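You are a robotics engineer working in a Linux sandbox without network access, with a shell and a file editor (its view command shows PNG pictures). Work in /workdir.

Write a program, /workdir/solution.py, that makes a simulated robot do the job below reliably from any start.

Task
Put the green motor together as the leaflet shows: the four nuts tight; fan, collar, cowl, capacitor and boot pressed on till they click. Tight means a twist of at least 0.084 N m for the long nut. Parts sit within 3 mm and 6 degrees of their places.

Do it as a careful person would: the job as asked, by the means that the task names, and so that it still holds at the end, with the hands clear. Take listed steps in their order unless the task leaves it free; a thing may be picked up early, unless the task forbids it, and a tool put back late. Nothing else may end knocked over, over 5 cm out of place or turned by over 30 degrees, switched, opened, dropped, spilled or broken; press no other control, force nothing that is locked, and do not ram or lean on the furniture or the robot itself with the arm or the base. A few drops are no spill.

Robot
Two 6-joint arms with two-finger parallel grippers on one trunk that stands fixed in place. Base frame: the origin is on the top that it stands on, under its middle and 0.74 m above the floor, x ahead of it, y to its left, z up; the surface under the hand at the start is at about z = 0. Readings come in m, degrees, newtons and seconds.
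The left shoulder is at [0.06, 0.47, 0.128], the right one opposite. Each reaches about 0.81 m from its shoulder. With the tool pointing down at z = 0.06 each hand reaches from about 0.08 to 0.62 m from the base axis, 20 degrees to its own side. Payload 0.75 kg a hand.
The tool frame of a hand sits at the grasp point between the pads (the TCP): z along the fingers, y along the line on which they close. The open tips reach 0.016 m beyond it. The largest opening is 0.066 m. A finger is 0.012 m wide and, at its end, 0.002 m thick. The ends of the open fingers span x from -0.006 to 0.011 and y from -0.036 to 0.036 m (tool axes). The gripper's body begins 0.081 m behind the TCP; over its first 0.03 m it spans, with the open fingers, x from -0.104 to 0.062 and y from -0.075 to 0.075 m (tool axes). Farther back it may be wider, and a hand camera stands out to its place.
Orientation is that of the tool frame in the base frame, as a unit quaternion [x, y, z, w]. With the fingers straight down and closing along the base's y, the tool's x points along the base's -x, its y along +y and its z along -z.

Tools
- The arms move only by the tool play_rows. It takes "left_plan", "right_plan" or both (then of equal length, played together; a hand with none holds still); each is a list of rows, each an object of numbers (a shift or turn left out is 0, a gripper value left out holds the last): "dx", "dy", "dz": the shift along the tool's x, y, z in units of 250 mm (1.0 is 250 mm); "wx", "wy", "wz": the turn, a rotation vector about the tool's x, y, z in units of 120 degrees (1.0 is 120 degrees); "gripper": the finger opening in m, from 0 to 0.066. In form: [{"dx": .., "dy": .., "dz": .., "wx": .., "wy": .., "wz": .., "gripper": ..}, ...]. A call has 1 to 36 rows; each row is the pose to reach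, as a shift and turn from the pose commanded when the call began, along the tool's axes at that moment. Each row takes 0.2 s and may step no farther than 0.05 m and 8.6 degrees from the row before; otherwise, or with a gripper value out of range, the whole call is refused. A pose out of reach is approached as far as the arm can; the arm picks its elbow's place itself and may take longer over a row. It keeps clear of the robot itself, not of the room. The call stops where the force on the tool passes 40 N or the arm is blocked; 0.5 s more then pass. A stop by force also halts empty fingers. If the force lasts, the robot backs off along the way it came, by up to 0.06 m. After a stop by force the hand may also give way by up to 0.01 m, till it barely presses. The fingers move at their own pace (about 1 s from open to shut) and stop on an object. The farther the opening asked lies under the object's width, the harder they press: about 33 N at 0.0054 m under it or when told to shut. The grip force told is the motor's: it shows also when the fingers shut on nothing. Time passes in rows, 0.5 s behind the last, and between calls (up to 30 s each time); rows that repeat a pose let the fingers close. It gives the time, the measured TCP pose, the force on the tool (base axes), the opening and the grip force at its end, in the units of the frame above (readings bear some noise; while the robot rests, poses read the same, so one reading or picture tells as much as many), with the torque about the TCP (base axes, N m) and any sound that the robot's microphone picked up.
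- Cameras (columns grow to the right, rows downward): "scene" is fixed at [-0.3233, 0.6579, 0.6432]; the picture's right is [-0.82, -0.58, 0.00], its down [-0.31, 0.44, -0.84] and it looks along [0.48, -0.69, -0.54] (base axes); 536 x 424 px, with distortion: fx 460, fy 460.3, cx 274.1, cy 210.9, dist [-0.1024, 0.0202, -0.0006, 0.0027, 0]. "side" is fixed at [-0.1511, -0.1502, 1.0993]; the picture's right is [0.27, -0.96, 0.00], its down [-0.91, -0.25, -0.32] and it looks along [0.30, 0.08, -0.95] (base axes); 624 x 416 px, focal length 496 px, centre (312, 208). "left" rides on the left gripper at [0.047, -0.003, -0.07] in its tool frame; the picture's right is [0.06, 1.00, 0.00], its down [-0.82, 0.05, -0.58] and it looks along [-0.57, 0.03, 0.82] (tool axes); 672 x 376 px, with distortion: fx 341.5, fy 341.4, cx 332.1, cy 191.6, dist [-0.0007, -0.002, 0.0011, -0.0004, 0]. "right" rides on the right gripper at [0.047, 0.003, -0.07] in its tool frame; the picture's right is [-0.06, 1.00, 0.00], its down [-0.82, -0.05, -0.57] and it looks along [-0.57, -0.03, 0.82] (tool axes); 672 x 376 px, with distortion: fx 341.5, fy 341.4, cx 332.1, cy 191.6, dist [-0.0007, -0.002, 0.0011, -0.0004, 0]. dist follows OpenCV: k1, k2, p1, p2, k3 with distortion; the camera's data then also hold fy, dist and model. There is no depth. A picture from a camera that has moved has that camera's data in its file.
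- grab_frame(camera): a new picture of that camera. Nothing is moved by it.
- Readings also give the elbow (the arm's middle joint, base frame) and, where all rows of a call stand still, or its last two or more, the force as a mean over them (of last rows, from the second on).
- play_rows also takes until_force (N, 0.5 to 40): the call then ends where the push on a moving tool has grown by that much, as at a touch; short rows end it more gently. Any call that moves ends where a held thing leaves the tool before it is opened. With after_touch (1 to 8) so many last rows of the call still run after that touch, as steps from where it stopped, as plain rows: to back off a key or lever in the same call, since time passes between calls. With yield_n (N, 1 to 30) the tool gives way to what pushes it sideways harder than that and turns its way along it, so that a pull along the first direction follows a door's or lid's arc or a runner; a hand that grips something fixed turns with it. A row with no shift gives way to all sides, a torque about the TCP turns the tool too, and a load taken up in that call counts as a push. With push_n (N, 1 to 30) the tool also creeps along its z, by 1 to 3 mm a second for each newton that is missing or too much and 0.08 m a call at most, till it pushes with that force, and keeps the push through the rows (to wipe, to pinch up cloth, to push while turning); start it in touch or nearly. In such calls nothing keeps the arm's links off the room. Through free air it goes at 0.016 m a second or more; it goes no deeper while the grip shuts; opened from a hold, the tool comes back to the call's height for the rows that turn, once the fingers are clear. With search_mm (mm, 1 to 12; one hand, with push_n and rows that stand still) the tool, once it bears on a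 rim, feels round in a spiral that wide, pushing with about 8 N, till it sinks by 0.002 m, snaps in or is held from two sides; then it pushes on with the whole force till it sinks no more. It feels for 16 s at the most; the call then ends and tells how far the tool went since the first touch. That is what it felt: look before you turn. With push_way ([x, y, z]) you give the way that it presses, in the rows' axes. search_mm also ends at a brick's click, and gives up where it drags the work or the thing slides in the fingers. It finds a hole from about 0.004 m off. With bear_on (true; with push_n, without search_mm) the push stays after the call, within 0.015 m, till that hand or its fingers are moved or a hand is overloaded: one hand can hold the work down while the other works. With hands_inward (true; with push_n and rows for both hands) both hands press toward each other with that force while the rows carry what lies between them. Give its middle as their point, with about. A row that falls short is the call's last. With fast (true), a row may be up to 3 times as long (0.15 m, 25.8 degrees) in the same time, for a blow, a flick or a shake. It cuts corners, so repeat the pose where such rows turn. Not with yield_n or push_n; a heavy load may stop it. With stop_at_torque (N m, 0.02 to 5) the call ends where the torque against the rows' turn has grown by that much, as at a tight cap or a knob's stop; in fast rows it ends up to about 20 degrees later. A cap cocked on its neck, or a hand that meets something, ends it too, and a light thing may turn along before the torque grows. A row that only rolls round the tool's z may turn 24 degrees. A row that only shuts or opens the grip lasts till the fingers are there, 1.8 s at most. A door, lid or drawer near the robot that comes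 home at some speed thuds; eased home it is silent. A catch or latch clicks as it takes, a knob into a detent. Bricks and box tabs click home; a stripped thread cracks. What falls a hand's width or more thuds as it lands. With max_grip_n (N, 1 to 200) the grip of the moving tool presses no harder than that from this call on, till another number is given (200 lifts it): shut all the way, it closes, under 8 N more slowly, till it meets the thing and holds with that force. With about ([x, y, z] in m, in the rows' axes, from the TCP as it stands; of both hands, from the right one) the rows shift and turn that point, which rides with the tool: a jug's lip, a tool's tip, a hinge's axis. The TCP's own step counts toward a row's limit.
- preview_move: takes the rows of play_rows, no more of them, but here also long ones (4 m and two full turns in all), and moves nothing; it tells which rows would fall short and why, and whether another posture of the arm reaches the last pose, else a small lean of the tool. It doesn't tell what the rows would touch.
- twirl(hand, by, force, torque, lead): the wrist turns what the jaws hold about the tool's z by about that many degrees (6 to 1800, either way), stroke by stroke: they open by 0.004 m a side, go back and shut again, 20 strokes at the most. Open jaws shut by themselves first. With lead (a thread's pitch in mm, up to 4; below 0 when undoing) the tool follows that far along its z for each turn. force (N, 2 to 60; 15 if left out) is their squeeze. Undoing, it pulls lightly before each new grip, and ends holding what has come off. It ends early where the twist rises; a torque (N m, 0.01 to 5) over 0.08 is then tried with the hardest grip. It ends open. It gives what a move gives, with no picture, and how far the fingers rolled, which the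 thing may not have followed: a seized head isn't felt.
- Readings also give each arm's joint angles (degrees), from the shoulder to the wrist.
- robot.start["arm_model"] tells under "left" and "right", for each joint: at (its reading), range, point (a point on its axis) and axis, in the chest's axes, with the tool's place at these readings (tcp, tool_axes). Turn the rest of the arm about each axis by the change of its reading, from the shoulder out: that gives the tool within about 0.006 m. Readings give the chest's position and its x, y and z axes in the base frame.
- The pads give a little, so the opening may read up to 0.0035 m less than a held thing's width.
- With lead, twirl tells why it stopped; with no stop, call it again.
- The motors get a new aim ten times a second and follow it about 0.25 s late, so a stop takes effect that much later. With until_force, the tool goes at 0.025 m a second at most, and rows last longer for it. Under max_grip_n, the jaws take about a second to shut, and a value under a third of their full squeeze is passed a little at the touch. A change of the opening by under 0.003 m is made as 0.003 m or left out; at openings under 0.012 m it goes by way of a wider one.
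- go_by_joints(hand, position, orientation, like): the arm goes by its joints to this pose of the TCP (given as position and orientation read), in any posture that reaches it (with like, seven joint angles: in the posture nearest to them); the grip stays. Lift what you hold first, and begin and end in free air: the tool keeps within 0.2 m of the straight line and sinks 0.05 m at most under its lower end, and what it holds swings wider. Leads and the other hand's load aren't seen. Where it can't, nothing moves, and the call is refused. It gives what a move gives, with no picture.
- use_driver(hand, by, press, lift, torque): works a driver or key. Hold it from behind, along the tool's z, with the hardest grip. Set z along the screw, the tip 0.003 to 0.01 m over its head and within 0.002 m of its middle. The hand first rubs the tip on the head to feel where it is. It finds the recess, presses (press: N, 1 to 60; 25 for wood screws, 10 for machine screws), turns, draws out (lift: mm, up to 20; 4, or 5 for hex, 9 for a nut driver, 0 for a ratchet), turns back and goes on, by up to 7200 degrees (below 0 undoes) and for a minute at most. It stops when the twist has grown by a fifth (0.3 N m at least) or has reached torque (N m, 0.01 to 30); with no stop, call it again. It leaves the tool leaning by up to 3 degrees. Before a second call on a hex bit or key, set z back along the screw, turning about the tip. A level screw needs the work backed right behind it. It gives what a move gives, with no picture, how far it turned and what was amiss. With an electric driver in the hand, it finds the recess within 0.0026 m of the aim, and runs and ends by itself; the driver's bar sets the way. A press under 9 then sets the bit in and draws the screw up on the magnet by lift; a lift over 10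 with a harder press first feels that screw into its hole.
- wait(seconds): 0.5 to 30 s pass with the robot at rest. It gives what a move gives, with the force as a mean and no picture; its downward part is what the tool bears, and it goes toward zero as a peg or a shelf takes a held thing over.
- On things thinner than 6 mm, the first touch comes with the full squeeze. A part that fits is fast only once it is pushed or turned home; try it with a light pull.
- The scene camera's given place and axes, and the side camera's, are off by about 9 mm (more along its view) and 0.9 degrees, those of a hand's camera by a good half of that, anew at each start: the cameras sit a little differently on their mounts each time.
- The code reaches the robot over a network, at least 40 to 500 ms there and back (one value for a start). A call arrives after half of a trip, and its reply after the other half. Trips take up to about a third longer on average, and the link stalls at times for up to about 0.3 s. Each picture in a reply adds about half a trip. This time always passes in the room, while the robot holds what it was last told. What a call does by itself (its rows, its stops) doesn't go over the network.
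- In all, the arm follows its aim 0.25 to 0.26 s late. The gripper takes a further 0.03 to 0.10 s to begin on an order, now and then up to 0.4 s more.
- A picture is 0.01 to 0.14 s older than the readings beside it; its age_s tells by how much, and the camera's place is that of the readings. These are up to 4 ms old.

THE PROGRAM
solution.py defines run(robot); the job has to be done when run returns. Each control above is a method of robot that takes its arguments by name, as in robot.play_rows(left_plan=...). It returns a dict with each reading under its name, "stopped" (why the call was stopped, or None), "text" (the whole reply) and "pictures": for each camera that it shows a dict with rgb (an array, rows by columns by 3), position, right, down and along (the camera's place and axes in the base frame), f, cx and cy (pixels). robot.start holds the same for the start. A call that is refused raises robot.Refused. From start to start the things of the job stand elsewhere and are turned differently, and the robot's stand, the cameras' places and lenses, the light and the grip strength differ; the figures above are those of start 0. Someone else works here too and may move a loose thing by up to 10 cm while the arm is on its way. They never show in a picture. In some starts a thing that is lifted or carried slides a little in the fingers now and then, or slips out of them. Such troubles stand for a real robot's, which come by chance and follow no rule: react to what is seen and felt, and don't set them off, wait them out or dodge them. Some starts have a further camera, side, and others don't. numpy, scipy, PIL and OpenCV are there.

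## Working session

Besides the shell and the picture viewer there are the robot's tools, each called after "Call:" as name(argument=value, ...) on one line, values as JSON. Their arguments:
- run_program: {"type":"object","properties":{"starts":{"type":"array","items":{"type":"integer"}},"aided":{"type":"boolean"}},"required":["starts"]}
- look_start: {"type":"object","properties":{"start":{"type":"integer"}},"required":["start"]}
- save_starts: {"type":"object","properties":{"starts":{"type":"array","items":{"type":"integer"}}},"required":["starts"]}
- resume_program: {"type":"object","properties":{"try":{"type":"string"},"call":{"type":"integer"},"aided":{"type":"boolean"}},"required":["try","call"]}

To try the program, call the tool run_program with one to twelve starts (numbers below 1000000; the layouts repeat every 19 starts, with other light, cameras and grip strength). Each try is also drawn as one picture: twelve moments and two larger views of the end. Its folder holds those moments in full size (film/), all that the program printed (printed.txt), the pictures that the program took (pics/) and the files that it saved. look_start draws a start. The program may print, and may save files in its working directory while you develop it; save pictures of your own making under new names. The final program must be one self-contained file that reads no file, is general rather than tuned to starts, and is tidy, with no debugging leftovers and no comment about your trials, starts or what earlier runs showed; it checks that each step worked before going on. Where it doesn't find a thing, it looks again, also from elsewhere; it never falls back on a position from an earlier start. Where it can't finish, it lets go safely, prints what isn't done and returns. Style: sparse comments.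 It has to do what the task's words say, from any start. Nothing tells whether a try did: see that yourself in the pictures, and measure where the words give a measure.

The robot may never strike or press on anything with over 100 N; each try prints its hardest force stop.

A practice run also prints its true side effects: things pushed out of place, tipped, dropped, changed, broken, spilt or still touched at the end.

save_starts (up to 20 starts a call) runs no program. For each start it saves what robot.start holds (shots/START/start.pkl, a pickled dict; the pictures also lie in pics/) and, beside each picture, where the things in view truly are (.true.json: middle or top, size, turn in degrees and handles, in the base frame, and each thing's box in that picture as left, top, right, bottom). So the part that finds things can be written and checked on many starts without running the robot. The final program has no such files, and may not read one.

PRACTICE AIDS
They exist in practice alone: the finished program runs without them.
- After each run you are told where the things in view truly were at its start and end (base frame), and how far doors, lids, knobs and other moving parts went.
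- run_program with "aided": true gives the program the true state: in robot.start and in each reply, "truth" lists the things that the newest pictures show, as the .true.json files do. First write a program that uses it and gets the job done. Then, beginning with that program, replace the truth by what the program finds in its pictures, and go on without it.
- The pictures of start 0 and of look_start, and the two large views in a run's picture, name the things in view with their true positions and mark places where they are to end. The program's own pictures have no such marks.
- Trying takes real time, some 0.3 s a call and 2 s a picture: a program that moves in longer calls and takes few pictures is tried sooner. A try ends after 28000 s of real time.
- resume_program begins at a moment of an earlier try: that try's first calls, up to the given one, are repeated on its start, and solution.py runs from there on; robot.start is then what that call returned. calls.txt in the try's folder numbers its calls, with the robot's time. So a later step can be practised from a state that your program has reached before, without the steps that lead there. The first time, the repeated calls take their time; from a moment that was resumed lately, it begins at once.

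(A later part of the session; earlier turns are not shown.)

Call:
run_program(starts=[13,15,16,17,18,19,20,21,22,23,24,25], aided=true)

```text
start 13: the program ran to its end; ended at 174 s after 54 calls; force stops 0; side effects: none; picture: runs/020_start13/film.png
truly, at the start (base frame, m): cleaned rotor middle [0.18, 0.155, 0.091], turned -90.0 degrees; white grease slinger middle [0.098, 0.148, 0.004], turned -126.0 degrees; sealed motor bearing middle [-0.017, 0.143, 0.004], turned -55.0 degrees; green end shield middle [0.199, 0.322, 0.012], turned -85.0 degrees; black dust seal middle [0.106, -0.261, 0.004], turned -95.0 degrees; brass spacer middle [-0.048, -0.131, 0.004], turned -57.0 degrees; long nut middle [0.025, 0.169, 0.007], turned -113.0 degrees; long nut middle [0.19, 0.225, 0.007], turned -71.0 degrees; long nut middle [0.105, 0.272, 0.007], turned -68.0 degrees; long nut middle [0.029, 0.249, 0.007], turned -121.0 degrees; yellow cooling fan middle [0.079, -0.153, 0.011], turned -70.0 degrees; red fan collar middle [-0.045, -0.288, 0.005], turned -122.0 degrees; black fan cowl middle [0.223, -0.376, 0.034], turned -73.0 degrees; white motor capacitor middle [0.181, -0.147, 0.028], turned -105.0 degrees; blue capacitor boot middle [0.009, -0.253, 0.008], turned -99.0 degrees; stripped grey stator middle [0.51, 0.44, 0.024], turned -70.0 degrees
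truly, at the end (base frame, m): cleaned rotor middle [0.188, 0.213, 0.03], turned -156.0 degrees; white grease slinger middle [0.098, 0.148, 0.004], turned -126.0 degrees; sealed motor bearing middle [-0.017, 0.143, 0.004], turned -55.0 degrees; green end shield middle [0.199, 0.322, 0.012], turned -85.0 degrees; black dust seal middle [0.106, -0.261, 0.004], turned -95.0 degrees; brass spacer middle [-0.048, -0.131, 0.004], turned -57.0 degrees; long nut middle [0.025, 0.169, 0.007], turned -113.0 degrees; long nut middle [0.284, 0.255, 0.007], turned -55.0 degrees; long nut middle [0.105, 0.272, 0.007], turned -68.0 degrees; long nut middle [0.029, 0.249, 0.007], turned -121.0 degrees; yellow cooling fan middle [0.079, -0.153, 0.011], turned -70.0 degrees; red fan collar middle [-0.045, -0.288, 0.005], turned -122.0 degrees; black fan cowl middle [0.223, -0.376, 0.034], turned -73.0 degrees; white motor capacitor middle [0.181, -0.147, 0.028], turned -105.0 degrees; blue capacitor boot middle [0.009, -0.253, 0.008], turned -99.0 degrees; motor leaflet middle [0.399, 0.04, 0.133], turned -81.0 degrees
 in run
    elif 'exp' in OPTS: experiment(Job(robot))
                        ~~~~~~~~~~^^^^^^^^^^^^
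  File "solution.py", line 2452, in experiment
    kind = step.kind; checkpoint(b, kind.name)
                      ~~~~~~~~~~^^^^^^^^^^^^^^
  File "solution.py", line 2365, in checkpoint
    with open(DEV['dir'] + '/state_%s_%d.pkl' % (name.replace(' ', ''), DEV['calls']), 'wb') as f: Saver(f).dump(bench)
                                                                                                   ~~~~~~~~~~~~~^^^^^^^
AttributeError: Can't get local object 'experiment.<locals>.<lambda>'

start 15: the program ran to its end; ended at 97 s after 45 calls; force stops 0; side effects: mot rotor is still touched; picture: runs/020_start15/film.png
truly, at the start (base frame, m): cleaned rotor middle [0.23, 0.105, 0.091], turned -90.0 degrees; white grease slinger middle [0.105, 0.054, 0.004], turned -102.0 degrees; sealed motor bearing middle [-0.012, 0.092, 0.004], turned -88.0 degrees; green end shield middle [0.21, 0.266, 0.012], turned -54.0 degrees; black dust seal middle [0.06, -0.167, 0.004], turned -79.0 degrees; brass spacer middle [-0.002, -0.273, 0.004], turned -58.0 degrees; long nut middle [0.003, 0.168, 0.007], turned -91.0 degrees; long nut middle [0.028, 0.108, 0.007], turned -94.0 degrees; long nut middle [0.052, 0.188, 0.007], turned -77.0 degrees; long nut middle [0.118, 0.293, 0.007], turned -67.0 degrees; yellow cooling fan middle [0.207, -0.283, 0.011], turned -100.0 degrees; red fan collar middle [0.109, -0.334, 0.005], turned -113.0 degrees; black fan cowl middle [0.343, -0.33, 0.034], turned -65.0 degrees; white motor capacitor middle [0.287, -0.218, 0.028], turned -58.0 degrees; blue capacitor boot middle [0.227, -0.394, 0.008], turned -92.0 degrees; motor leaflet middle [0.461, 0.064, 0.133], turned -103.0 degrees
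truly, at the end (base frame, m): cleaned rotor middle [0.19, -0.07, 0.153], turned -99.0 degrees; white grease slinger middle [0.105, 0.054, 0.004], turned -102.0 degrees; sealed motor bearing middle [-0.012, 0.092, 0.004], turned -88.0 degrees; green end shield middle [0.21, 0.266, 0.012], turned -54.0 degrees; black dust seal middle [0.06, -0.167, 0.004], turned -79.0 degrees; brass spacer middle [-0.002, -0.273, 0.004], turned -58.0 degrees; long nut middle [0.003, 0.168, 0.007], turned -91.0 degrees; long nut middle [0.028, 0.108, 0.007], turned -94.0 degrees; long nut middle [0.052, 0.188, 0.007], turned -77.0 degrees; long nut middle [0.118, 0.293, 0.007], turned -67.0 degrees; yellow cooling fan middle [0.207, -0.283, 0.011], turned -100.0 degrees; red fan collar middle [0.109, -0.334, 0.005], turned -113.0 degrees; black fan cowl middle [0.343, -0.33, 0.034], turned -65.0 degrees; white motor capacitor middle [0.287, -0.218, 0.028], turned -58.0 degrees; blue capacitor boot middle [0.227, -0.394, 0.008], turned -92.0 degrees; motor leaflet middle [0.461, 0.064, 0.133], turned -103.0 degrees
 File "solution.py", line 2445, in experiment
    b.insert(arm, S[0]); b.check(S[0])
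    ~~~~~~~~^^^^^^^^^^^
  File "solution.py", line 2088, in insert
    checkpoint(self, "gate " + kind.name)  # dev
    ~~~~~~~~~~^^^^^^^^^^^^^^^^^^^^^^^^^^^
  File "solution.py", line 2365, in checkpoint
    with open(DEV['dir'] + '/state_%s_%d.pkl' % (name.replace(' ', ''), DEV['calls']), 'wb') as f: Saver(f).dump(bench)
                                                                                                   ~~~~~~~~~~~~~^^^^^^^
AttributeError: Can't get local object 'experiment.<locals>.<lambda>'

start 16: the program ran to its end; ended at 121 s after 59 calls; force stops 0; side effects: mot rotor is still touched; picture: runs/020_start16/film.png
truly, at the start (base frame, m): cleaned rotor middle [0.18, 0.155, 0.091], turned -90.0 degrees; white grease slinger middle [0.124, 0.13, 0.004], turned -101.0 degrees; sealed motor bearing middle [-0.056, 0.087, 0.004], turned -105.0 degrees; green end shield middle [0.249, 0.272, 0.012], turned -102.0 degrees; black dust seal middle [-0.04, -0.155, 0.004], turned -83.0 degrees; brass spacer middle [0.002, -0.22, 0.004], turned -91.0 degrees; long nut middle [0.012, 0.142, 0.007], turned -80.0 degrees; long nut middle [-0.042, 0.266, 0.007], turned -98.0 degrees; long nut middle [0.061, 0.226, 0.007], turned -56.0 degrees; long nut middle [0.049, 0.309, 0.007], turned -121.0 degrees; yellow cooling fan middle [0.084, -0.159, 0.011], turned -104.0 degrees; red fan collar middle [-0.049, -0.21, 0.005], turned -100.0 degrees; black fan cowl middle [0.194, -0.325, 0.034], turned -100.0 degrees; white motor capacitor middle [0.236, -0.085, 0.028], turned -86.0 degrees; blue capacitor boot middle [0.098, -0.246, 0.008], turned -105.0 degrees; winding wire coil middle [0.5, -0.4, 0.009], turned -70.0 degrees
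truly, at the end (base frame, m): cleaned rotor middle [0.14, -0.02, 0.15], turned -98.0 degrees; white grease slinger middle [0.124, 0.13, 0.004], turned -101.0 degrees; sealed motor bearing middle [-0.056, 0.087, 0.004], turned -105.0 degrees; green end shield middle [0.249, 0.272, 0.012], turned -102.0 degrees; black dust seal middle [-0.04, -0.155, 0.004], turned -83.0 degrees; brass spacer middle [0.002, -0.22, 0.004], turned -91.0 degrees; long nut middle [0.012, 0.142, 0.007], turned -80.0 degrees; long nut middle [-0.042, 0.266, 0.007], turned -98.0 degrees; long nut middle [0.061, 0.226, 0.007], turned -56.0 degrees; long nut middle [0.049, 0.309, 0.007], turned -121.0 degrees; yellow cooling fan middle [0.084, -0.159, 0.011], turned -104.0 degrees; red fan collar middle [-0.049, -0.21, 0.005], turned -100.0 degrees; black fan cowl middle [0.194, -0.325, 0.034], turned -100.0 degrees; white motor capacitor middle [0.236, -0.085, 0.028], turned -86.0 degrees; blue capacitor boot middle [0.098, -0.246, 0.008], turned -105.0 degrees; motor leaflet middle [0.391, -0.066, 0.133], turned -97.0 degrees
 File "solution.py", line 2445, in experiment
    b.insert(arm, S[0]); b.check(S[0])
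    ~~~~~~~~^^^^^^^^^^^
  File "solution.py", line 2088, in insert
    checkpoint(self, "gate " + kind.name)  # dev
    ~~~~~~~~~~^^^^^^^^^^^^^^^^^^^^^^^^^^^
  File "solution.py", line 2365, in checkpoint
    with open(DEV['dir'] + '/state_%s_%d.pkl' % (name.replace(' ', ''), DEV['calls']), 'wb') as f: Saver(f).dump(bench)
                                                                                                   ~~~~~~~~~~~~~^^^^^^^
AttributeError: Can't get local object 'experiment.<locals>.<lambda>'

start 17: the program ran to its end; ended at 231 s after 59 calls; force stops 0; side effects: none; picture: runs/020_start17/film.png
truly, at the start (base frame, m): cleaned rotor middle [0.18, 0.155, 0.091], turned -90.0 degrees; white grease slinger middle [0.114, 0.089, 0.004], turned -102.0 degrees; sealed motor bearing middle [-0.067, 0.136, 0.004], turned -97.0 degrees; green end shield middle [0.141, 0.293, 0.012], turned -87.0 degrees; black dust seal middle [-0.017, -0.218, 0.004], turned -101.0 degrees; brass spacer middle [0.068, -0.267, 0.004], turned -107.0 degrees; long nut middle [0.106, 0.185, 0.007], turned -75.0 degrees; long nut middle [0.073, 0.183, 0.007], turned -75.0 degrees; long nut middle [0.003, 0.122, 0.007], turned -70.0 degrees; long nut middle [-0.007, 0.251, 0.007], turned -107.0 degrees; yellow cooling fan middle [0.216, -0.19, 0.011], turned -94.0 degrees; red fan collar middle [-0.057, -0.224, 0.005], turned -117.0 degrees; black fan cowl middle [0.304, -0.329, 0.034], turned -52.0 degrees; white motor capacitor middle [0.168, -0.263, 0.028], turned -78.0 degrees; blue capacitor boot middle [0.059, -0.175, 0.008], turned -103.0 degrees; winding wire coil middle [0.5, -0.4, 0.009], turned -70.0 degrees
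truly, at the end (base frame, m): cleaned rotor middle [0.171, 0.089, 0.071], turned -77.0 degrees; white grease slinger middle [0.114, 0.089, 0.004], turned -102.0 degrees; sealed motor bearing middle [-0.067, 0.136, 0.004], turned -97.0 degrees; green end shield middle [0.141, 0.293, 0.012], turned -87.0 degrees; black dust seal middle [-0.017, -0.218, 0.004], turned -101.0 degrees; brass spacer middle [0.068, -0.267, 0.004], turned -107.0 degrees; long nut middle [0.106, 0.185, 0.007], turned -75.0 degrees; long nut middle [0.073, 0.183, 0.007], turned -75.0 degrees; long nut middle [0.003, 0.122, 0.007], turned -70.0 degrees; long nut middle [-0.007, 0.251, 0.007], turned -107.0 degrees; yellow cooling fan middle [0.216, -0.19, 0.011], turned -94.0 degrees; red fan collar middle [-0.057, -0.224, 0.005], turned -117.0 degrees; black fan cowl middle [0.304, -0.329, 0.034], turned -52.0 degrees; white motor capacitor middle [0.168, -0.263, 0.028], turned -78.0 degrees; blue capacitor boot middle [0.059, -0.175, 0.008], turned -103.0 degrees; motor leaflet middle [0.394, 0.042, 0.133], turned -97.0 degrees
 in run
    elif 'exp' in OPTS: experiment(Job(robot))
                        ~~~~~~~~~~^^^^^^^^^^^^
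  File "solution.py", line 2452, in experiment
    kind = step.kind; checkpoint(b, kind.name)
                      ~~~~~~~~~~^^^^^^^^^^^^^^
  File "solution.py", line 2365, in checkpoint
    with open(DEV['dir'] + '/state_%s_%d.pkl' % (name.replace(' ', ''), DEV['calls']), 'wb') as f: Saver(f).dump(bench)
                                                                                                   ~~~~~~~~~~~~~^^^^^^^
AttributeError: Can't get local object 'experiment.<locals>.<lambda>'

start 18: the program ran to its end; ended at 111 s after 47 calls; force stops 0; side effects: mot rotor is still touched; picture: runs/020_start18/film.png
truly, at the start (base frame, m): cleaned rotor middle [0.18, 0.155, 0.091], turned -90.0 degrees; white grease slinger middle [-0.06, 0.075, 0.004], turned -106.0 degrees; sealed motor bearing middle [0.005, 0.144, 0.004], turned -61.0 degrees; green end shield middle [0.162, 0.283, 0.012], turned -56.0 degrees; black dust seal middle [-0.043, -0.141, 0.004], turned -90.0 degrees; brass spacer middle [-0.03, -0.209, 0.004], turned -89.0 degrees; long nut middle [0.048, 0.251, 0.007], turned -90.0 degrees; long nut middle [-0.046, 0.241, 0.007], turned -76.0 degrees; long nut middle [-0.052, 0.204, 0.007], turned -105.0 degrees; long nut middle [-0.008, 0.284, 0.007], turned -90.0 degrees; yellow cooling fan middle [0.073, -0.217, 0.011], turned -97.0 degrees; red fan collar middle [-0.029, -0.279, 0.005], turned -121.0 degrees; black fan cowl middle [0.309, -0.289, 0.034], turned -62.0 degrees; white motor capacitor middle [0.189, -0.161, 0.028], turned -68.0 degrees; blue capacitor boot middle [0.069, -0.32, 0.008], turned -103.0 degrees; stripped grey stator middle [0.51, 0.44, 0.024], turned -70.0 degrees
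truly, at the end (base frame, m): cleaned rotor middle [0.14, -0.02, 0.151], turned -99.0 degrees; white grease slinger middle [-0.06, 0.075, 0.004], turned -106.0 degrees; sealed motor bearing middle [0.005, 0.144, 0.004], turned -61.0 degrees; green end shield middle [0.162, 0.283, 0.012], turned -56.0 degrees; black dust seal middle [-0.043, -0.141, 0.004], turned -90.0 degrees; brass spacer middle [-0.03, -0.209, 0.004], turned -89.0 degrees; long nut middle [0.048, 0.251, 0.007], turned -90.0 degrees; long nut middle [-0.046, 0.241, 0.007], turned -76.0 degrees; long nut middle [-0.052, 0.204, 0.007], turned -105.0 degrees; long nut middle [-0.008, 0.284, 0.007], turned -90.0 degrees; yellow cooling fan middle [0.073, -0.217, 0.011], turned -97.0 degrees; red fan collar middle [-0.029, -0.279, 0.005], turned -121.0 degrees; black fan cowl middle [0.309, -0.289, 0.034], turned -62.0 degrees; white motor capacitor middle [0.189, -0.161, 0.028], turned -68.0 degrees; blue capacitor boot middle [0.069, -0.32, 0.008], turned -103.0 degrees; motor leaflet middle [0.422, 0.041, 0.133], turned -84.0 degrees
 File "solution.py", line 2445, in experiment
    b.insert(arm, S[0]); b.check(S[0])
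    ~~~~~~~~^^^^^^^^^^^
  File "solution.py", line 2088, in insert
    checkpoint(self, "gate " + kind.name)  # dev
    ~~~~~~~~~~^^^^^^^^^^^^^^^^^^^^^^^^^^^
  File "solution.py", line 2365, in checkpoint
    with open(DEV['dir'] + '/state_%s_%d.pkl' % (name.replace(' ', ''), DEV['calls']), 'wb') as f: Saver(f).dump(bench)
                                                                                                   ~~~~~~~~~~~~~^^^^^^^
AttributeError: Can't get local object 'experiment.<locals>.<lambda>'

start 19: the program ran to its end; ended at 113 s after 44 calls; force stops 0; side effects: mot rotor is still touched; picture: runs/020_start19/film.png
truly, at the start (base frame, m): cleaned rotor middle [0.18, 0.155, 0.091], turned -90.0 degrees; white grease slinger middle [0.033, 0.115, 0.004], turned -114.0 degrees; sealed motor bearing middle [0.105, 0.096, 0.004], turned -101.0 degrees; green end shield middle [0.226, 0.321, 0.012], turned -85.0 degrees; black dust seal middle [-0.016, -0.101, 0.004], turned -105.0 degrees; brass spacer middle [-0.076, -0.132, 0.004], turned -65.0 degrees; long nut middle [0.143, 0.234, 0.007], turned -99.0 degrees; long nut middle [0.044, 0.288, 0.007], turned -93.0 degrees; long nut middle [-0.03, 0.096, 0.007], turned -67.0 degrees; long nut middle [0.091, 0.324, 0.007], turned -66.0 degrees; yellow cooling fan middle [0.087, -0.143, 0.011], turned -81.0 degrees; red fan collar middle [0.011, -0.345, 0.005], turned -126.0 degrees; black fan cowl middle [0.232, -0.315, 0.034], turned -112.0 degrees; white motor capacitor middle [0.208, -0.155, 0.028], turned -60.0 degrees; blue capacitor boot middle [0.083, -0.271, 0.008], turned -61.0 degrees; stripped grey stator middle [0.51, 0.44, 0.024], turned -70.0 degrees
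truly, at the end (base frame, m): cleaned rotor middle [0.139, -0.02, 0.151], turned -100.0 degrees; white grease slinger middle [0.033, 0.115, 0.004], turned -114.0 degrees; sealed motor bearing middle [0.105, 0.096, 0.004], turned -101.0 degrees; green end shield middle [0.226, 0.321, 0.012], turned -85.0 degrees; black dust seal middle [-0.016, -0.101, 0.004], turned -105.0 degrees; brass spacer middle [-0.076, -0.132, 0.004], turned -65.0 degrees; long nut middle [0.143, 0.234, 0.007], turned -99.0 degrees; long nut middle [0.044, 0.288, 0.007], turned -93.0 degrees; long nut middle [-0.03, 0.096, 0.007], turned -67.0 degrees; long nut middle [0.091, 0.324, 0.007], turned -66.0 degrees; yellow cooling fan middle [0.087, -0.143, 0.011], turned -81.0 degrees; red fan collar middle [0.011, -0.345, 0.005], turned -126.0 degrees; black fan cowl middle [0.232, -0.315, 0.034], turned -112.0 degrees; white motor capacitor middle [0.208, -0.155, 0.028], turned -60.0 degrees; blue capacitor boot middle [0.083, -0.271, 0.008], turned -61.0 degrees; motor leaflet middle [0.401, 0.007, 0.133], turned -82.0 degrees
 File "solution.py", line 2445, in experiment
    b.insert(arm, S[0]); b.check(S[0])
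    ~~~~~~~~^^^^^^^^^^^
  File "solution.py", line 2088, in insert
    checkpoint(self, "gate " + kind.name)  # dev
    ~~~~~~~~~~^^^^^^^^^^^^^^^^^^^^^^^^^^^
  File "solution.py", line 2365, in checkpoint
    with open(DEV['dir'] + '/state_%s_%d.pkl' % (name.replace(' ', ''), DEV['calls']), 'wb') as f: Saver(f).dump(bench)
                                                                                                   ~~~~~~~~~~~~~^^^^^^^
AttributeError: Can't get local object 'experiment.<locals>.<lambda>'

start 20: the program ran to its end; ended at 114 s after 50 calls; force stops 0; side effects: mot rotor is still touched; picture: runs/020_start20/film.png
truly, at the start (base frame, m): cleaned rotor middle [0.18, 0.155, 0.091], turned -90.0 degrees; white grease slinger middle [0.148, 0.079, 0.004], turned -64.0 degrees; sealed motor bearing middle [-0.071, 0.076, 0.004], turned -93.0 degrees; green end shield middle [0.238, 0.256, 0.012], turned -88.0 degrees; black dust seal middle [0.014, -0.246, 0.004], turned -95.0 degrees; brass spacer middle [-0.022, -0.286, 0.004], turned -115.0 degrees; long nut middle [0.16, 0.233, 0.007], turned -52.0 degrees; long nut middle [-0.032, 0.155, 0.007], turned -63.0 degrees; long nut middle [0.122, 0.126, 0.007], turned -110.0 degrees; long nut middle [0.128, 0.164, 0.007], turned -124.0 degrees; yellow cooling fan middle [0.027, -0.11, 0.011], turned -96.0 degrees; red fan collar middle [0.079, -0.176, 0.005], turned -93.0 degrees; black fan cowl middle [0.207, -0.363, 0.034], turned -65.0 degrees; white motor capacitor middle [0.171, -0.179, 0.028], turned -71.0 degrees; blue capacitor boot middle [0.07, -0.266, 0.008], turned -118.0 degrees; stripped grey stator middle [0.51, 0.44, 0.024], turned -70.0 degrees
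truly, at the end (base frame, m): cleaned rotor middle [0.139, -0.019, 0.149], turned -97.0 degrees; white grease slinger middle [0.148, 0.079, 0.004], turned -64.0 degrees; sealed motor bearing middle [-0.071, 0.076, 0.004], turned -93.0 degrees; green end shield middle [0.238, 0.256, 0.012], turned -88.0 degrees; black dust seal middle [0.014, -0.246, 0.004], turned -95.0 degrees; brass spacer middle [-0.022, -0.286, 0.004], turned -115.0 degrees; long nut middle [0.16, 0.233, 0.007], turned -52.0 degrees; long nut middle [-0.032, 0.155, 0.007], turned -63.0 degrees; long nut middle [0.122, 0.126, 0.007], turned -110.0 degrees; long nut middle [0.128, 0.164, 0.007], turned -124.0 degrees; yellow cooling fan middle [0.027, -0.11, 0.011], turned -96.0 degrees; red fan collar middle [0.079, -0.176, 0.005], turned -93.0 degrees; black fan cowl middle [0.207, -0.363, 0.034], turned -65.0 degrees; white motor capacitor middle [0.171, -0.179, 0.028], turned -71.0 degrees; blue capacitor boot middle [0.07, -0.266, 0.008], turned -118.0 degrees; motor leaflet middle [0.375, -0.058, 0.133], turned -86.0 degrees
 File "solution.py", line 2445, in experiment
    b.insert(arm, S[0]); b.check(S[0])
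    ~~~~~~~~^^^^^^^^^^^
  File "solution.py", line 2088, in insert
    checkpoint(self, "gate " + kind.name)  # dev
    ~~~~~~~~~~^^^^^^^^^^^^^^^^^^^^^^^^^^^
  File "solution.py", line 2365, in checkpoint
    with open(DEV['dir'] + '/state_%s_%d.pkl' % (name.replace(' ', ''), DEV['calls']), 'wb') as f: Saver(f).dump(bench)
                                                                                                   ~~~~~~~~~~~~~^^^^^^^
AttributeError: Can't get local object 'experiment.<locals>.<lambda>'

start 21: the program ran to its end; ended at 97 s after 42 calls; force stops 0; side effects: mot rotor is still touched; picture: runs/020_start21/film.png
truly, at the start (base frame, m): cleaned rotor middle [0.23, 0.155, 0.091], turned -90.0 degrees; white grease slinger middle [0.106, 0.034, 0.004], turned -86.0 degrees; sealed motor bearing middle [0.103, 0.094, 0.004], turned -84.0 degrees; green end shield middle [0.221, 0.268, 0.012], turned -81.0 degrees; black dust seal middle [0.177, -0.233, 0.004], turned -78.0 degrees; brass spacer middle [0.018, -0.136, 0.004], turned -104.0 degrees; long nut middle [0.034, 0.141, 0.007], turned -75.0 degrees; long nut middle [0.018, 0.251, 0.007], turned -108.0 degrees; long nut middle [0.091, 0.189, 0.007], turned -101.0 degrees; long nut middle [0.172, 0.347, 0.007], turned -96.0 degrees; yellow cooling fan middle [0.149, -0.137, 0.011], turned -84.0 degrees; red fan collar middle [0.113, -0.282, 0.005], turned -97.0 degrees; black fan cowl middle [0.342, -0.289, 0.034], turned -79.0 degrees; white motor capacitor middle [0.227, -0.17, 0.028], turned -97.0 degrees; blue capacitor boot middle [0.199, -0.335, 0.008], turned -118.0 degrees; motor leaflet middle [0.413, 0.052, 0.133], turned -85.0 degrees
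truly, at the end (base frame, m): cleaned rotor middle [0.19, -0.02, 0.151], turned -111.0 degrees; white grease slinger middle [0.106, 0.034, 0.004], turned -86.0 degrees; sealed motor bearing middle [0.103, 0.094, 0.004], turned -84.0 degrees; green end shield middle [0.221, 0.268, 0.012], turned -81.0 degrees; black dust seal middle [0.177, -0.233, 0.004], turned -78.0 degrees; brass spacer middle [0.018, -0.136, 0.004], turned -104.0 degrees; long nut middle [0.034, 0.141, 0.007], turned -75.0 degrees; long nut middle [0.018, 0.251, 0.007], turned -108.0 degrees; long nut middle [0.091, 0.189, 0.007], turned -101.0 degrees; long nut middle [0.172, 0.347, 0.007], turned -96.0 degrees; yellow cooling fan middle [0.149, -0.137, 0.011], turned -84.0 degrees; red fan collar middle [0.113, -0.282, 0.005], turned -97.0 degrees; black fan cowl middle [0.342, -0.289, 0.034], turned -79.0 degrees; white motor capacitor middle [0.227, -0.17, 0.028], turned -97.0 degrees; blue capacitor boot middle [0.199, -0.335, 0.008], turned -118.0 degrees; motor leaflet middle [0.413, 0.052, 0.133], turned -85.0 degrees
 File "solution.py", line 2445, in experiment
    b.insert(arm, S[0]); b.check(S[0])
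    ~~~~~~~~^^^^^^^^^^^
  File "solution.py", line 2088, in insert
    checkpoint(self, "gate " + kind.name)  # dev
    ~~~~~~~~~~^^^^^^^^^^^^^^^^^^^^^^^^^^^
  File "solution.py", line 2365, in checkpoint
    with open(DEV['dir'] + '/state_%s_%d.pkl' % (name.replace(' ', ''), DEV['calls']), 'wb') as f: Saver(f).dump(bench)
                                                                                                   ~~~~~~~~~~~~~^^^^^^^
AttributeError: Can't get local object 'experiment.<locals>.<lambda>'

start 22: the program ran to its end; ended at 98 s after 45 calls; force stops 0; side effects: mot rotor is still touched; picture: runs/020_start22/film.png
truly, at the start (base frame, m): cleaned rotor middle [0.23, 0.155, 0.091], turned -90.0 degrees; white grease slinger middle [0.132, 0.089, 0.004], turned -59.0 degrees; sealed motor bearing middle [0.047, 0.075, 0.004], turned -68.0 degrees; green end shield middle [0.325, 0.285, 0.012], turned -113.0 degrees; black dust seal middle [0.131, -0.221, 0.004], turned -89.0 degrees; brass spacer middle [0.176, -0.25, 0.004], turned -58.0 degrees; long nut middle [0.005, 0.161, 0.007], turned -99.0 degrees; long nut middle [0.018, 0.293, 0.007], turned -61.0 degrees; long nut middle [0.184, 0.101, 0.007], turned -71.0 degrees; long nut middle [0.174, 0.224, 0.007], turned -73.0 degrees; yellow cooling fan middle [0.133, -0.13, 0.011], turned -94.0 degrees; red fan collar middle [0.022, -0.28, 0.005], turned -98.0 degrees; black fan cowl middle [0.292, -0.288, 0.034], turned -96.0 degrees; white motor capacitor middle [0.249, -0.13, 0.028], turned -66.0 degrees; blue capacitor boot middle [0.156, -0.332, 0.008], turned -87.0 degrees; winding wire coil middle [0.55, -0.4, 0.009], turned -70.0 degrees
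truly, at the end (base frame, m): cleaned rotor middle [0.19, -0.02, 0.152], turned -101.0 degrees; white grease slinger middle [0.132, 0.089, 0.004], turned -59.0 degrees; sealed motor bearing middle [0.047, 0.075, 0.004], turned -68.0 degrees; green end shield middle [0.325, 0.285, 0.012], turned -113.0 degrees; black dust seal middle [0.131, -0.221, 0.004], turned -89.0 degrees; brass spacer middle [0.176, -0.25, 0.004], turned -58.0 degrees; long nut middle [0.005, 0.161, 0.007], turned -99.0 degrees; long nut middle [0.018, 0.293, 0.007], turned -61.0 degrees; long nut middle [0.174, 0.224, 0.007], turned -73.0 degrees; yellow cooling fan middle [0.133, -0.13, 0.011], turned -94.0 degrees; red fan collar middle [0.022, -0.28, 0.005], turned -98.0 degrees; black fan cowl middle [0.292, -0.288, 0.034], turned -96.0 degrees; white motor capacitor middle [0.249, -0.13, 0.028], turned -66.0 degrees; blue capacitor boot middle [0.156, -0.332, 0.008], turned -87.0 degrees; motor leaflet middle [0.468, -0.057, 0.133], turned -90.0 degrees; winding wire coil middle [0.55, -0.4, 0.009], turned -70.0 degrees
 File "solution.py", line 2445, in experiment
    b.insert(arm, S[0]); b.check(S[0])
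    ~~~~~~~~^^^^^^^^^^^
  File "solution.py", line 2088, in insert
    checkpoint(self, "gate " + kind.name)  # dev
    ~~~~~~~~~~^^^^^^^^^^^^^^^^^^^^^^^^^^^
  File "solution.py", line 2365, in checkpoint
    with open(DEV['dir'] + '/state_%s_%d.pkl' % (name.replace(' ', ''), DEV['calls']), 'wb') as f: Saver(f).dump(bench)
                                                                                                   ~~~~~~~~~~~~~^^^^^^^
AttributeError: Can't get local object 'experiment.<locals>.<lambda>'

start 23: the program ran to its end; ended at 108 s after 44 calls; force stops 0; side effects: mot rotor is still touched; picture: runs/020_start23/film.png
truly, at the start (base frame, m): cleaned rotor middle [0.18, 0.155, 0.091], turned -90.0 degrees; white grease slinger middle [0.077, 0.16, 0.004], turned -106.0 degrees; sealed motor bearing middle [0.085, 0.07, 0.004], turned -60.0 degrees; green end shield middle [0.212, 0.298, 0.012], turned -78.0 degrees; black dust seal middle [-0.005, -0.127, 0.004], turned -87.0 degrees; brass spacer middle [-0.039, -0.182, 0.004], turned -109.0 degrees; long nut middle [0.014, 0.186, 0.007], turned -84.0 degrees; long nut middle [0.189, 0.215, 0.007], turned -98.0 degrees; long nut middle [0.02, 0.142, 0.007], turned -94.0 degrees; long nut middle [0.035, 0.304, 0.007], turned -57.0 degrees; yellow cooling fan middle [0.183, -0.175, 0.011], turned -81.0 degrees; red fan collar middle [0.053, -0.292, 0.005], turned -88.0 degrees; black fan cowl middle [0.261, -0.328, 0.034], turned -119.0 degrees; white motor capacitor middle [0.292, -0.179, 0.028], turned -89.0 degrees; blue capacitor boot middle [0.071, -0.231, 0.008], turned -53.0 degrees; stripped grey stator middle [0.51, 0.44, 0.024], turned -70.0 degrees
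truly, at the end (base frame, m): cleaned rotor middle [0.139, -0.017, 0.151], turned -100.0 degrees; white grease slinger middle [0.077, 0.16, 0.004], turned -106.0 degrees; sealed motor bearing middle [0.085, 0.07, 0.004], turned -60.0 degrees; green end shield middle [0.212, 0.298, 0.012], turned -78.0 degrees; black dust seal middle [-0.005, -0.127, 0.004], turned -87.0 degrees; brass spacer middle [-0.039, -0.182, 0.004], turned -109.0 degrees; long nut middle [0.014, 0.186, 0.007], turned -84.0 degrees; long nut middle [0.189, 0.215, 0.007], turned -98.0 degrees; long nut middle [0.02, 0.142, 0.007], turned -94.0 degrees; long nut middle [0.035, 0.304, 0.007], turned -57.0 degrees; yellow cooling fan middle [0.183, -0.175, 0.011], turned -81.0 degrees; red fan collar middle [0.053, -0.292, 0.005], turned -88.0 degrees; black fan cowl middle [0.261, -0.328, 0.034], turned -119.0 degrees; white motor capacitor middle [0.292, -0.179, 0.028], turned -89.0 degrees; blue capacitor boot middle [0.071, -0.231, 0.008], turned -53.0 degrees; motor leaflet middle [0.443, -0.007, 0.133], turned -92.0 degrees
 File "solution.py", line 2445, in experiment
    b.insert(arm, S[0]); b.check(S[0])
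    ~~~~~~~~^^^^^^^^^^^
  File "solution.py", line 2088, in insert
    checkpoint(self, "gate " + kind.name)  # dev
    ~~~~~~~~~~^^^^^^^^^^^^^^^^^^^^^^^^^^^
  File "solution.py", line 2365, in checkpoint
    with open(DEV['dir'] + '/state_%s_%d.pkl' % (name.replace(' ', ''), DEV['calls']), 'wb') as f: Saver(f).dump(bench)
                                                                                                   ~~~~~~~~~~~~~^^^^^^^
AttributeError: Can't get local object 'experiment.<locals>.<lambda>'

start 24: the program ran to its end; ended at 233 s after 63 calls; force stops 0; side effects: none; picture: runs/020_start24/film.png
truly, at the start (base frame, m): cleaned rotor middle [0.18, 0.155, 0.091], turned -90.0 degrees; white grease slinger middle [0.046, 0.09, 0.004], turned -101.0 degrees; sealed motor bearing middle [-0.008, 0.145, 0.004], turned -72.0 degrees; green end shield middle [0.167, 0.254, 0.012], turned -95.0 degrees; black dust seal middle [-0.025, -0.084, 0.004], turned -82.0 degrees; brass spacer middle [0.046, -0.126, 0.004], turned -56.0 degrees; long nut middle [0.047, 0.185, 0.007], turned -104.0 degrees; long nut middle [-0.042, 0.241, 0.007], turned -57.0 degrees; long nut middle [-0.077, 0.132, 0.007], turned -118.0 degrees; long nut middle [0.008, 0.247, 0.007], turned -63.0 degrees; yellow cooling fan middle [0.153, -0.151, 0.011], turned -91.0 degrees; red fan collar middle [0.007, -0.242, 0.005], turned -119.0 degrees; black fan cowl middle [0.211, -0.339, 0.034], turned -58.0 degrees; white motor capacitor middle [0.176, -0.227, 0.028], turned -103.0 degrees; blue capacitor boot middle [0.103, -0.236, 0.008], turned -60.0 degrees; stripped grey stator middle [0.51, 0.44, 0.024], turned -70.0 degrees
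truly, at the end (base frame, m): cleaned rotor middle [0.179, 0.135, 0.113], turned -91.0 degrees; white grease slinger middle [0.046, 0.09, 0.004], turned -101.0 degrees; sealed motor bearing middle [-0.008, 0.145, 0.004], turned -72.0 degrees; green end shield middle [0.167, 0.254, 0.012], turned -95.0 degrees; black dust seal middle [-0.025, -0.084, 0.004], turned -82.0 degrees; brass spacer middle [0.046, -0.126, 0.004], turned -56.0 degrees; long nut middle [0.047, 0.185, 0.007], turned -104.0 degrees; long nut middle [-0.042, 0.241, 0.007], turned -57.0 degrees; long nut middle [-0.077, 0.132, 0.007], turned -118.0 degrees; long nut middle [0.008, 0.247, 0.007], turned -63.0 degrees; yellow cooling fan middle [0.153, -0.151, 0.011], turned -91.0 degrees; red fan collar middle [0.007, -0.242, 0.005], turned -119.0 degrees; black fan cowl middle [0.211, -0.339, 0.034], turned -58.0 degrees; white motor capacitor middle [0.176, -0.227, 0.028], turned -103.0 degrees; blue capacitor boot middle [0.103, -0.236, 0.008], turned -60.0 degrees; motor leaflet middle [0.412, 0.025, 0.133], turned -103.0 degrees
 in run
    elif 'exp' in OPTS: experiment(Job(robot))
                        ~~~~~~~~~~^^^^^^^^^^^^
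  File "solution.py", line 2452, in experiment
    kind = step.kind; checkpoint(b, kind.name)
                      ~~~~~~~~~~^^^^^^^^^^^^^^
  File "solution.py", line 2365, in checkpoint
    with open(DEV['dir'] + '/state_%s_%d.pkl' % (name.replace(' ', ''), DEV['calls']), 'wb') as f: Saver(f).dump(bench)
                                                                                                   ~~~~~~~~~~~~~^^^^^^^
AttributeError: Can't get local object 'experiment.<locals>.<lambda>'

start 25: the program ran to its end; ended at 204 s after 54 calls; force stops 0; side effects: none; picture: runs/020_start25/film.png
truly, at the start (base frame, m): cleaned rotor middle [0.23, 0.155, 0.091], turned -90.0 degrees; white grease slinger middle [0.086, 0.028, 0.004], turned -81.0 degrees; sealed motor bearing middle [0.178, 0.095, 0.004], turned -102.0 degrees; green end shield middle [0.202, 0.315, 0.012], turned -96.0 degrees; black dust seal middle [0.026, -0.167, 0.004], turned -130.0 degrees; brass spacer middle [0.135, -0.207, 0.004], turned -56.0 degrees; long nut middle [0.04, 0.087, 0.007], turned -77.0 degrees; long nut middle [0.056, 0.172, 0.007], turned -97.0 degrees; long nut middle [0.019, 0.173, 0.007], turned -126.0 degrees; long nut middle [0.102, 0.206, 0.007], turned -74.0 degrees; yellow cooling fan middle [0.264, -0.229, 0.011], turned -108.0 degrees; red fan collar middle [0.187, -0.215, 0.005], turned -79.0 degrees; black fan cowl middle [0.241, -0.36, 0.034], turned -53.0 degrees; white motor capacitor middle [0.124, -0.131, 0.028], turned -116.0 degrees; blue capacitor boot middle [0.139, -0.3, 0.008], turned -115.0 degrees; motor leaflet middle [0.436, -0.05, 0.133], turned -88.0 degrees
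truly, at the end (base frame, m): cleaned rotor middle [0.254, 0.276, 0.022], turned 7.0 degrees; white grease slinger middle [0.086, 0.028, 0.004], turned -81.0 degrees; sealed motor bearing middle [0.178, 0.095, 0.004], turned -102.0 degrees; green end shield middle [0.197, 0.329, 0.012], turned -97.0 degrees; black dust seal middle [0.026, -0.167, 0.004], turned -130.0 degrees; brass spacer middle [0.135, -0.207, 0.004], turned -56.0 degrees; long nut middle [0.04, 0.087, 0.007], turned -77.0 degrees; long nut middle [0.056, 0.172, 0.007], turned -97.0 degrees; long nut middle [0.019, 0.173, 0.007], turned -126.0 degrees; long nut middle [0.102, 0.206, 0.007], turned -74.0 degrees; yellow cooling fan middle [0.264, -0.229, 0.011], turned -108.0 degrees; red fan collar middle [0.187, -0.215, 0.005], turned -79.0 degrees; black fan cowl middle [0.241, -0.36, 0.034], turned -53.0 degrees; white motor capacitor middle [0.124, -0.131, 0.028], turned -116.0 degrees; blue capacitor boot middle [0.139, -0.3, 0.008], turned -115.0 degrees; motor leaflet middle [0.436, -0.05, 0.133], turned -88.0 degrees
 in run
    elif 'exp' in OPTS: experiment(Job(robot))
                        ~~~~~~~~~~^^^^^^^^^^^^
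  File "solution.py", line 2452, in experiment
    kind = step.kind; checkpoint(b, kind.name)
                      ~~~~~~~~~~^^^^^^^^^^^^^^
  File "solution.py", line 2365, in checkpoint
    with open(DEV['dir'] + '/state_%s_%d.pkl' % (name.replace(' ', ''), DEV['calls']), 'wb') as f: Saver(f).dump(bench)
                                                                                                   ~~~~~~~~~~~~~^^^^^^^
AttributeError: Can't get local object 'experiment.<locals>.<lambda>'
```

```bash
cd /workdir && for s in 13 17 24 25; do echo "== $s"; sed -n '/DROP/,$p' runs/020_start$s/log.txt | grep -v 'view\|route\|reply' | cut -c1-200 | head -22; done; for s in 13 15 16 17 18 19 20 21 22 23 24 25; do echo $s $(grep -c 'seek' runs/020_start$s/log.txt) $(grep -c 'thing .*loose' runs/020_start$s/log.txt) $(grep -c MISSED runs/020_start$s/log.txt) $(grep -c beaten runs/020_start$s/log.txt) $(grep END runs/020_start$s/log.txt); done
```

```text
== 13
[35 87s] DROP rotor row 12 22 at [145.46 194.9  130.19]
[41 95s] FELL rotor [([188, 213, 30], -156.0, 79)]
[41 95s] seek ['rotor'] left [130.31 277.46 215.  ] 2181.3
[43 108s] seek ['rotor'] left [ 83.73 201.13 215.  ] 876.08
[45 124s] seek ['rotor'] right [ 130.31 -277.26  215.  ] 354.11
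[47 137s] seek ['rotor'] left [ 78.07 265.88 215.  ] 313.39
[49 152s] seek ['rotor'] left [197.01  94.22 215.  ] 260.79
[52 168s] seek ['rotor'] right [ 267.03 -296.35  215.  ] 201.25
[54 174s] TROUBLE the rotor was not found 
[54 174s] RESULT rotor False
[54 174s] TROUBLE no rotor
[54 174s] ===== nut cpu 124 real 531
[54 174s] Traceback (most recent call last):
  File "solution.py", line 2398, in run
    elif 'exp' in OPTS: experiment(Job(robot))
                        ~~~~~~~~~~^^^^^^^^^^^^
  File "solution.py", line 2452, in experiment
    kind = step.kind; checkpoint(b, kind.name)
                      ~~~~~~~~~~^^^^^^^^^^^^^^
  File "solution.py", line 2365, in checkpoint
    with open(DEV['dir'] + '/state_%s_%d.pkl' % (name.replace(' ', ''), DEV['calls']), 'wb') as f: Saver(f).dump(bench)
                                                                                                   ~~~~~~~~~~~~~^^^^^^^
== 17
[41 103s] DROP rotor row 8 19 at [181.44 126.68 166.63]
[47 110s] FELL rotor [([171, 89, 71], -77.0, 60)]
[47 110s] seek ['rotor'] left [152.25 216.28 215.  ] 1559.29
[49 127s] seek ['rotor'] left [218.94  33.04 215.  ] 842.38
[51 142s] seek ['rotor'] left [152.25 216.28 215.  ] 496.98
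[53 164s] seek ['rotor'] right [  35.59 -332.13  215.  ] 370.35
[55 189s] found boot  [  61.64 -179.      0.  ] 0.02 0.96 0.94
[55 189s] seek ['rotor'] left [252.05 195.58 215.  ] 272.09
[57 212s] seek ['rotor'] left [ 13.01 204.1  215.  ] 203.2
[59 230s] TROUBLE the rotor was not found 
[59 230s] RESULT rotor False
[59 230s] TROUBLE no rotor
[59 230s] ===== nut cpu 150 real 654
[59 230s] Traceback (most recent call last):
  File "solution.py", line 2398, in run
    elif 'exp' in OPTS: experiment(Job(robot))
                        ~~~~~~~~~~^^^^^^^^^^^^
  File "solution.py", line 2452, in experiment
    kind = step.kind; checkpoint(b, kind.name)
                      ~~~~~~~~~~^^^^^^^^^^^^^^
  File "solution.py", line 2365, in checkpoint
    with open(DEV['dir'] + '/state_%s_%d.pkl' % (name.replace(' ', ''), DEV['calls']), 'wb') as f: Saver(f).dump(bench)
== 24
[45 128s] DROP rotor row 10 19 at [177.33  75.93 177.31]
[51 137s] FELL rotor [([179, 135, 113], -91.0, 0)]
[51 137s] seek ['rotor'] left [174.68 155.2  215.  ] 1412.4
[53 155s] beaten slinger 0.71
[53 155s] found slinger  [47.94 89.46  0.  ] 0.12 0.8 1.0
[53 155s] seek ['rotor'] left [196.91  94.12 215.  ] 643.28
[55 172s] seek ['rotor'] left [ 83.63 201.03 215.  ] 361.59
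[57 184s] seek ['rotor'] right [ 107.98 -338.44  215.  ] 287.24
[59 196s] seek ['rotor'] left [214.97 248.83 215.  ] 255.33
[61 217s] seek ['rotor'] left [ 94.96  71.52 215.  ] 202.97
[63 233s] TROUBLE the rotor was not found 
[63 233s] RESULT rotor False
[63 233s] TROUBLE no rotor
[63 233s] ===== nut cpu 123 real 613
[63 233s] Traceback (most recent call last):
  File "solution.py", line 2398, in run
    elif 'exp' in OPTS: experiment(Job(robot))
                        ~~~~~~~~~~^^^^^^^^^^^^
  File "solution.py", line 2452, in experiment
    kind = step.kind; checkpoint(b, kind.name)
                      ~~~~~~~~~~^^^^^^^^^^^^^^
  File "solution.py", line 2365, in checkpoint
== 25
[35 95s] DROP rotor row 9 19 at [224.84 102.45 174.51]
[41 104s] FELL rotor [([254, 276, 22], 7.0, 90)]
[41 104s] seek ['rotor'] left [252.15 195.48 215.  ] 1456.73
[43 120s] seek ['rotor'] left [174.58 155.1  215.  ] 657.33
[45 132s] seek ['rotor'] left [219.04  32.94 215.  ] 434.16
[47 147s] seek ['rotor'] right [ 130.11 -277.46  215.  ] 333.7
[50 166s] seek ['rotor'] left [177.58 301.97 215.  ] 280.35
[52 180s] beaten end shield 0.44
[52 180s] found end shield  [191.49 327.32   0.  ] 83.49 0.85 1.0
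[52 180s] seek ['rotor'] left [ 13.11 204.   215.  ] 230.08
[54 203s] TROUBLE the rotor was not found 
[54 203s] RESULT rotor False
[54 203s] TROUBLE no rotor
[54 203s] ===== nut cpu 118 real 569
[54 203s] Traceback (most recent call last):
  File "solution.py", line 2398, in run
    elif 'exp' in OPTS: experiment(Job(robot))
                        ~~~~~~~~~~^^^^^^^^^^^^
  File "solution.py", line 2452, in experiment
    kind = step.kind; checkpoint(b, kind.name)
                      ~~~~~~~~~~^^^^^^^^^^^^^^
  File "solution.py", line 2365, in checkpoint
13 6 16 0 0 [54 174s] END cpu 124 real 531
15 0 16 0 0 [45 97s] END cpu 30 real 315
16 1 16 0 0 [59 121s] END cpu 45 real 378
17 9 16 0 0 [59 230s] END cpu 150 real 654
18 2 16 0 2 [47 111s] END cpu 43 real 368
19 1 16 0 1 [44 112s] END cpu 35 real 344
20 3 16 0 0 [50 114s] END cpu 41 real 340
21 0 16 0 0 [42 97s] END cpu 37 real 338
22 0 16 0 0 [45 98s] END cpu 34 real 301
23 1 16 0 0 [44 108s] END cpu 33 real 323
24 10 16 0 1 [63 233s] END cpu 123 real 613
25 6 16 0 1 [54 203s] END cpu 118 real 569
```

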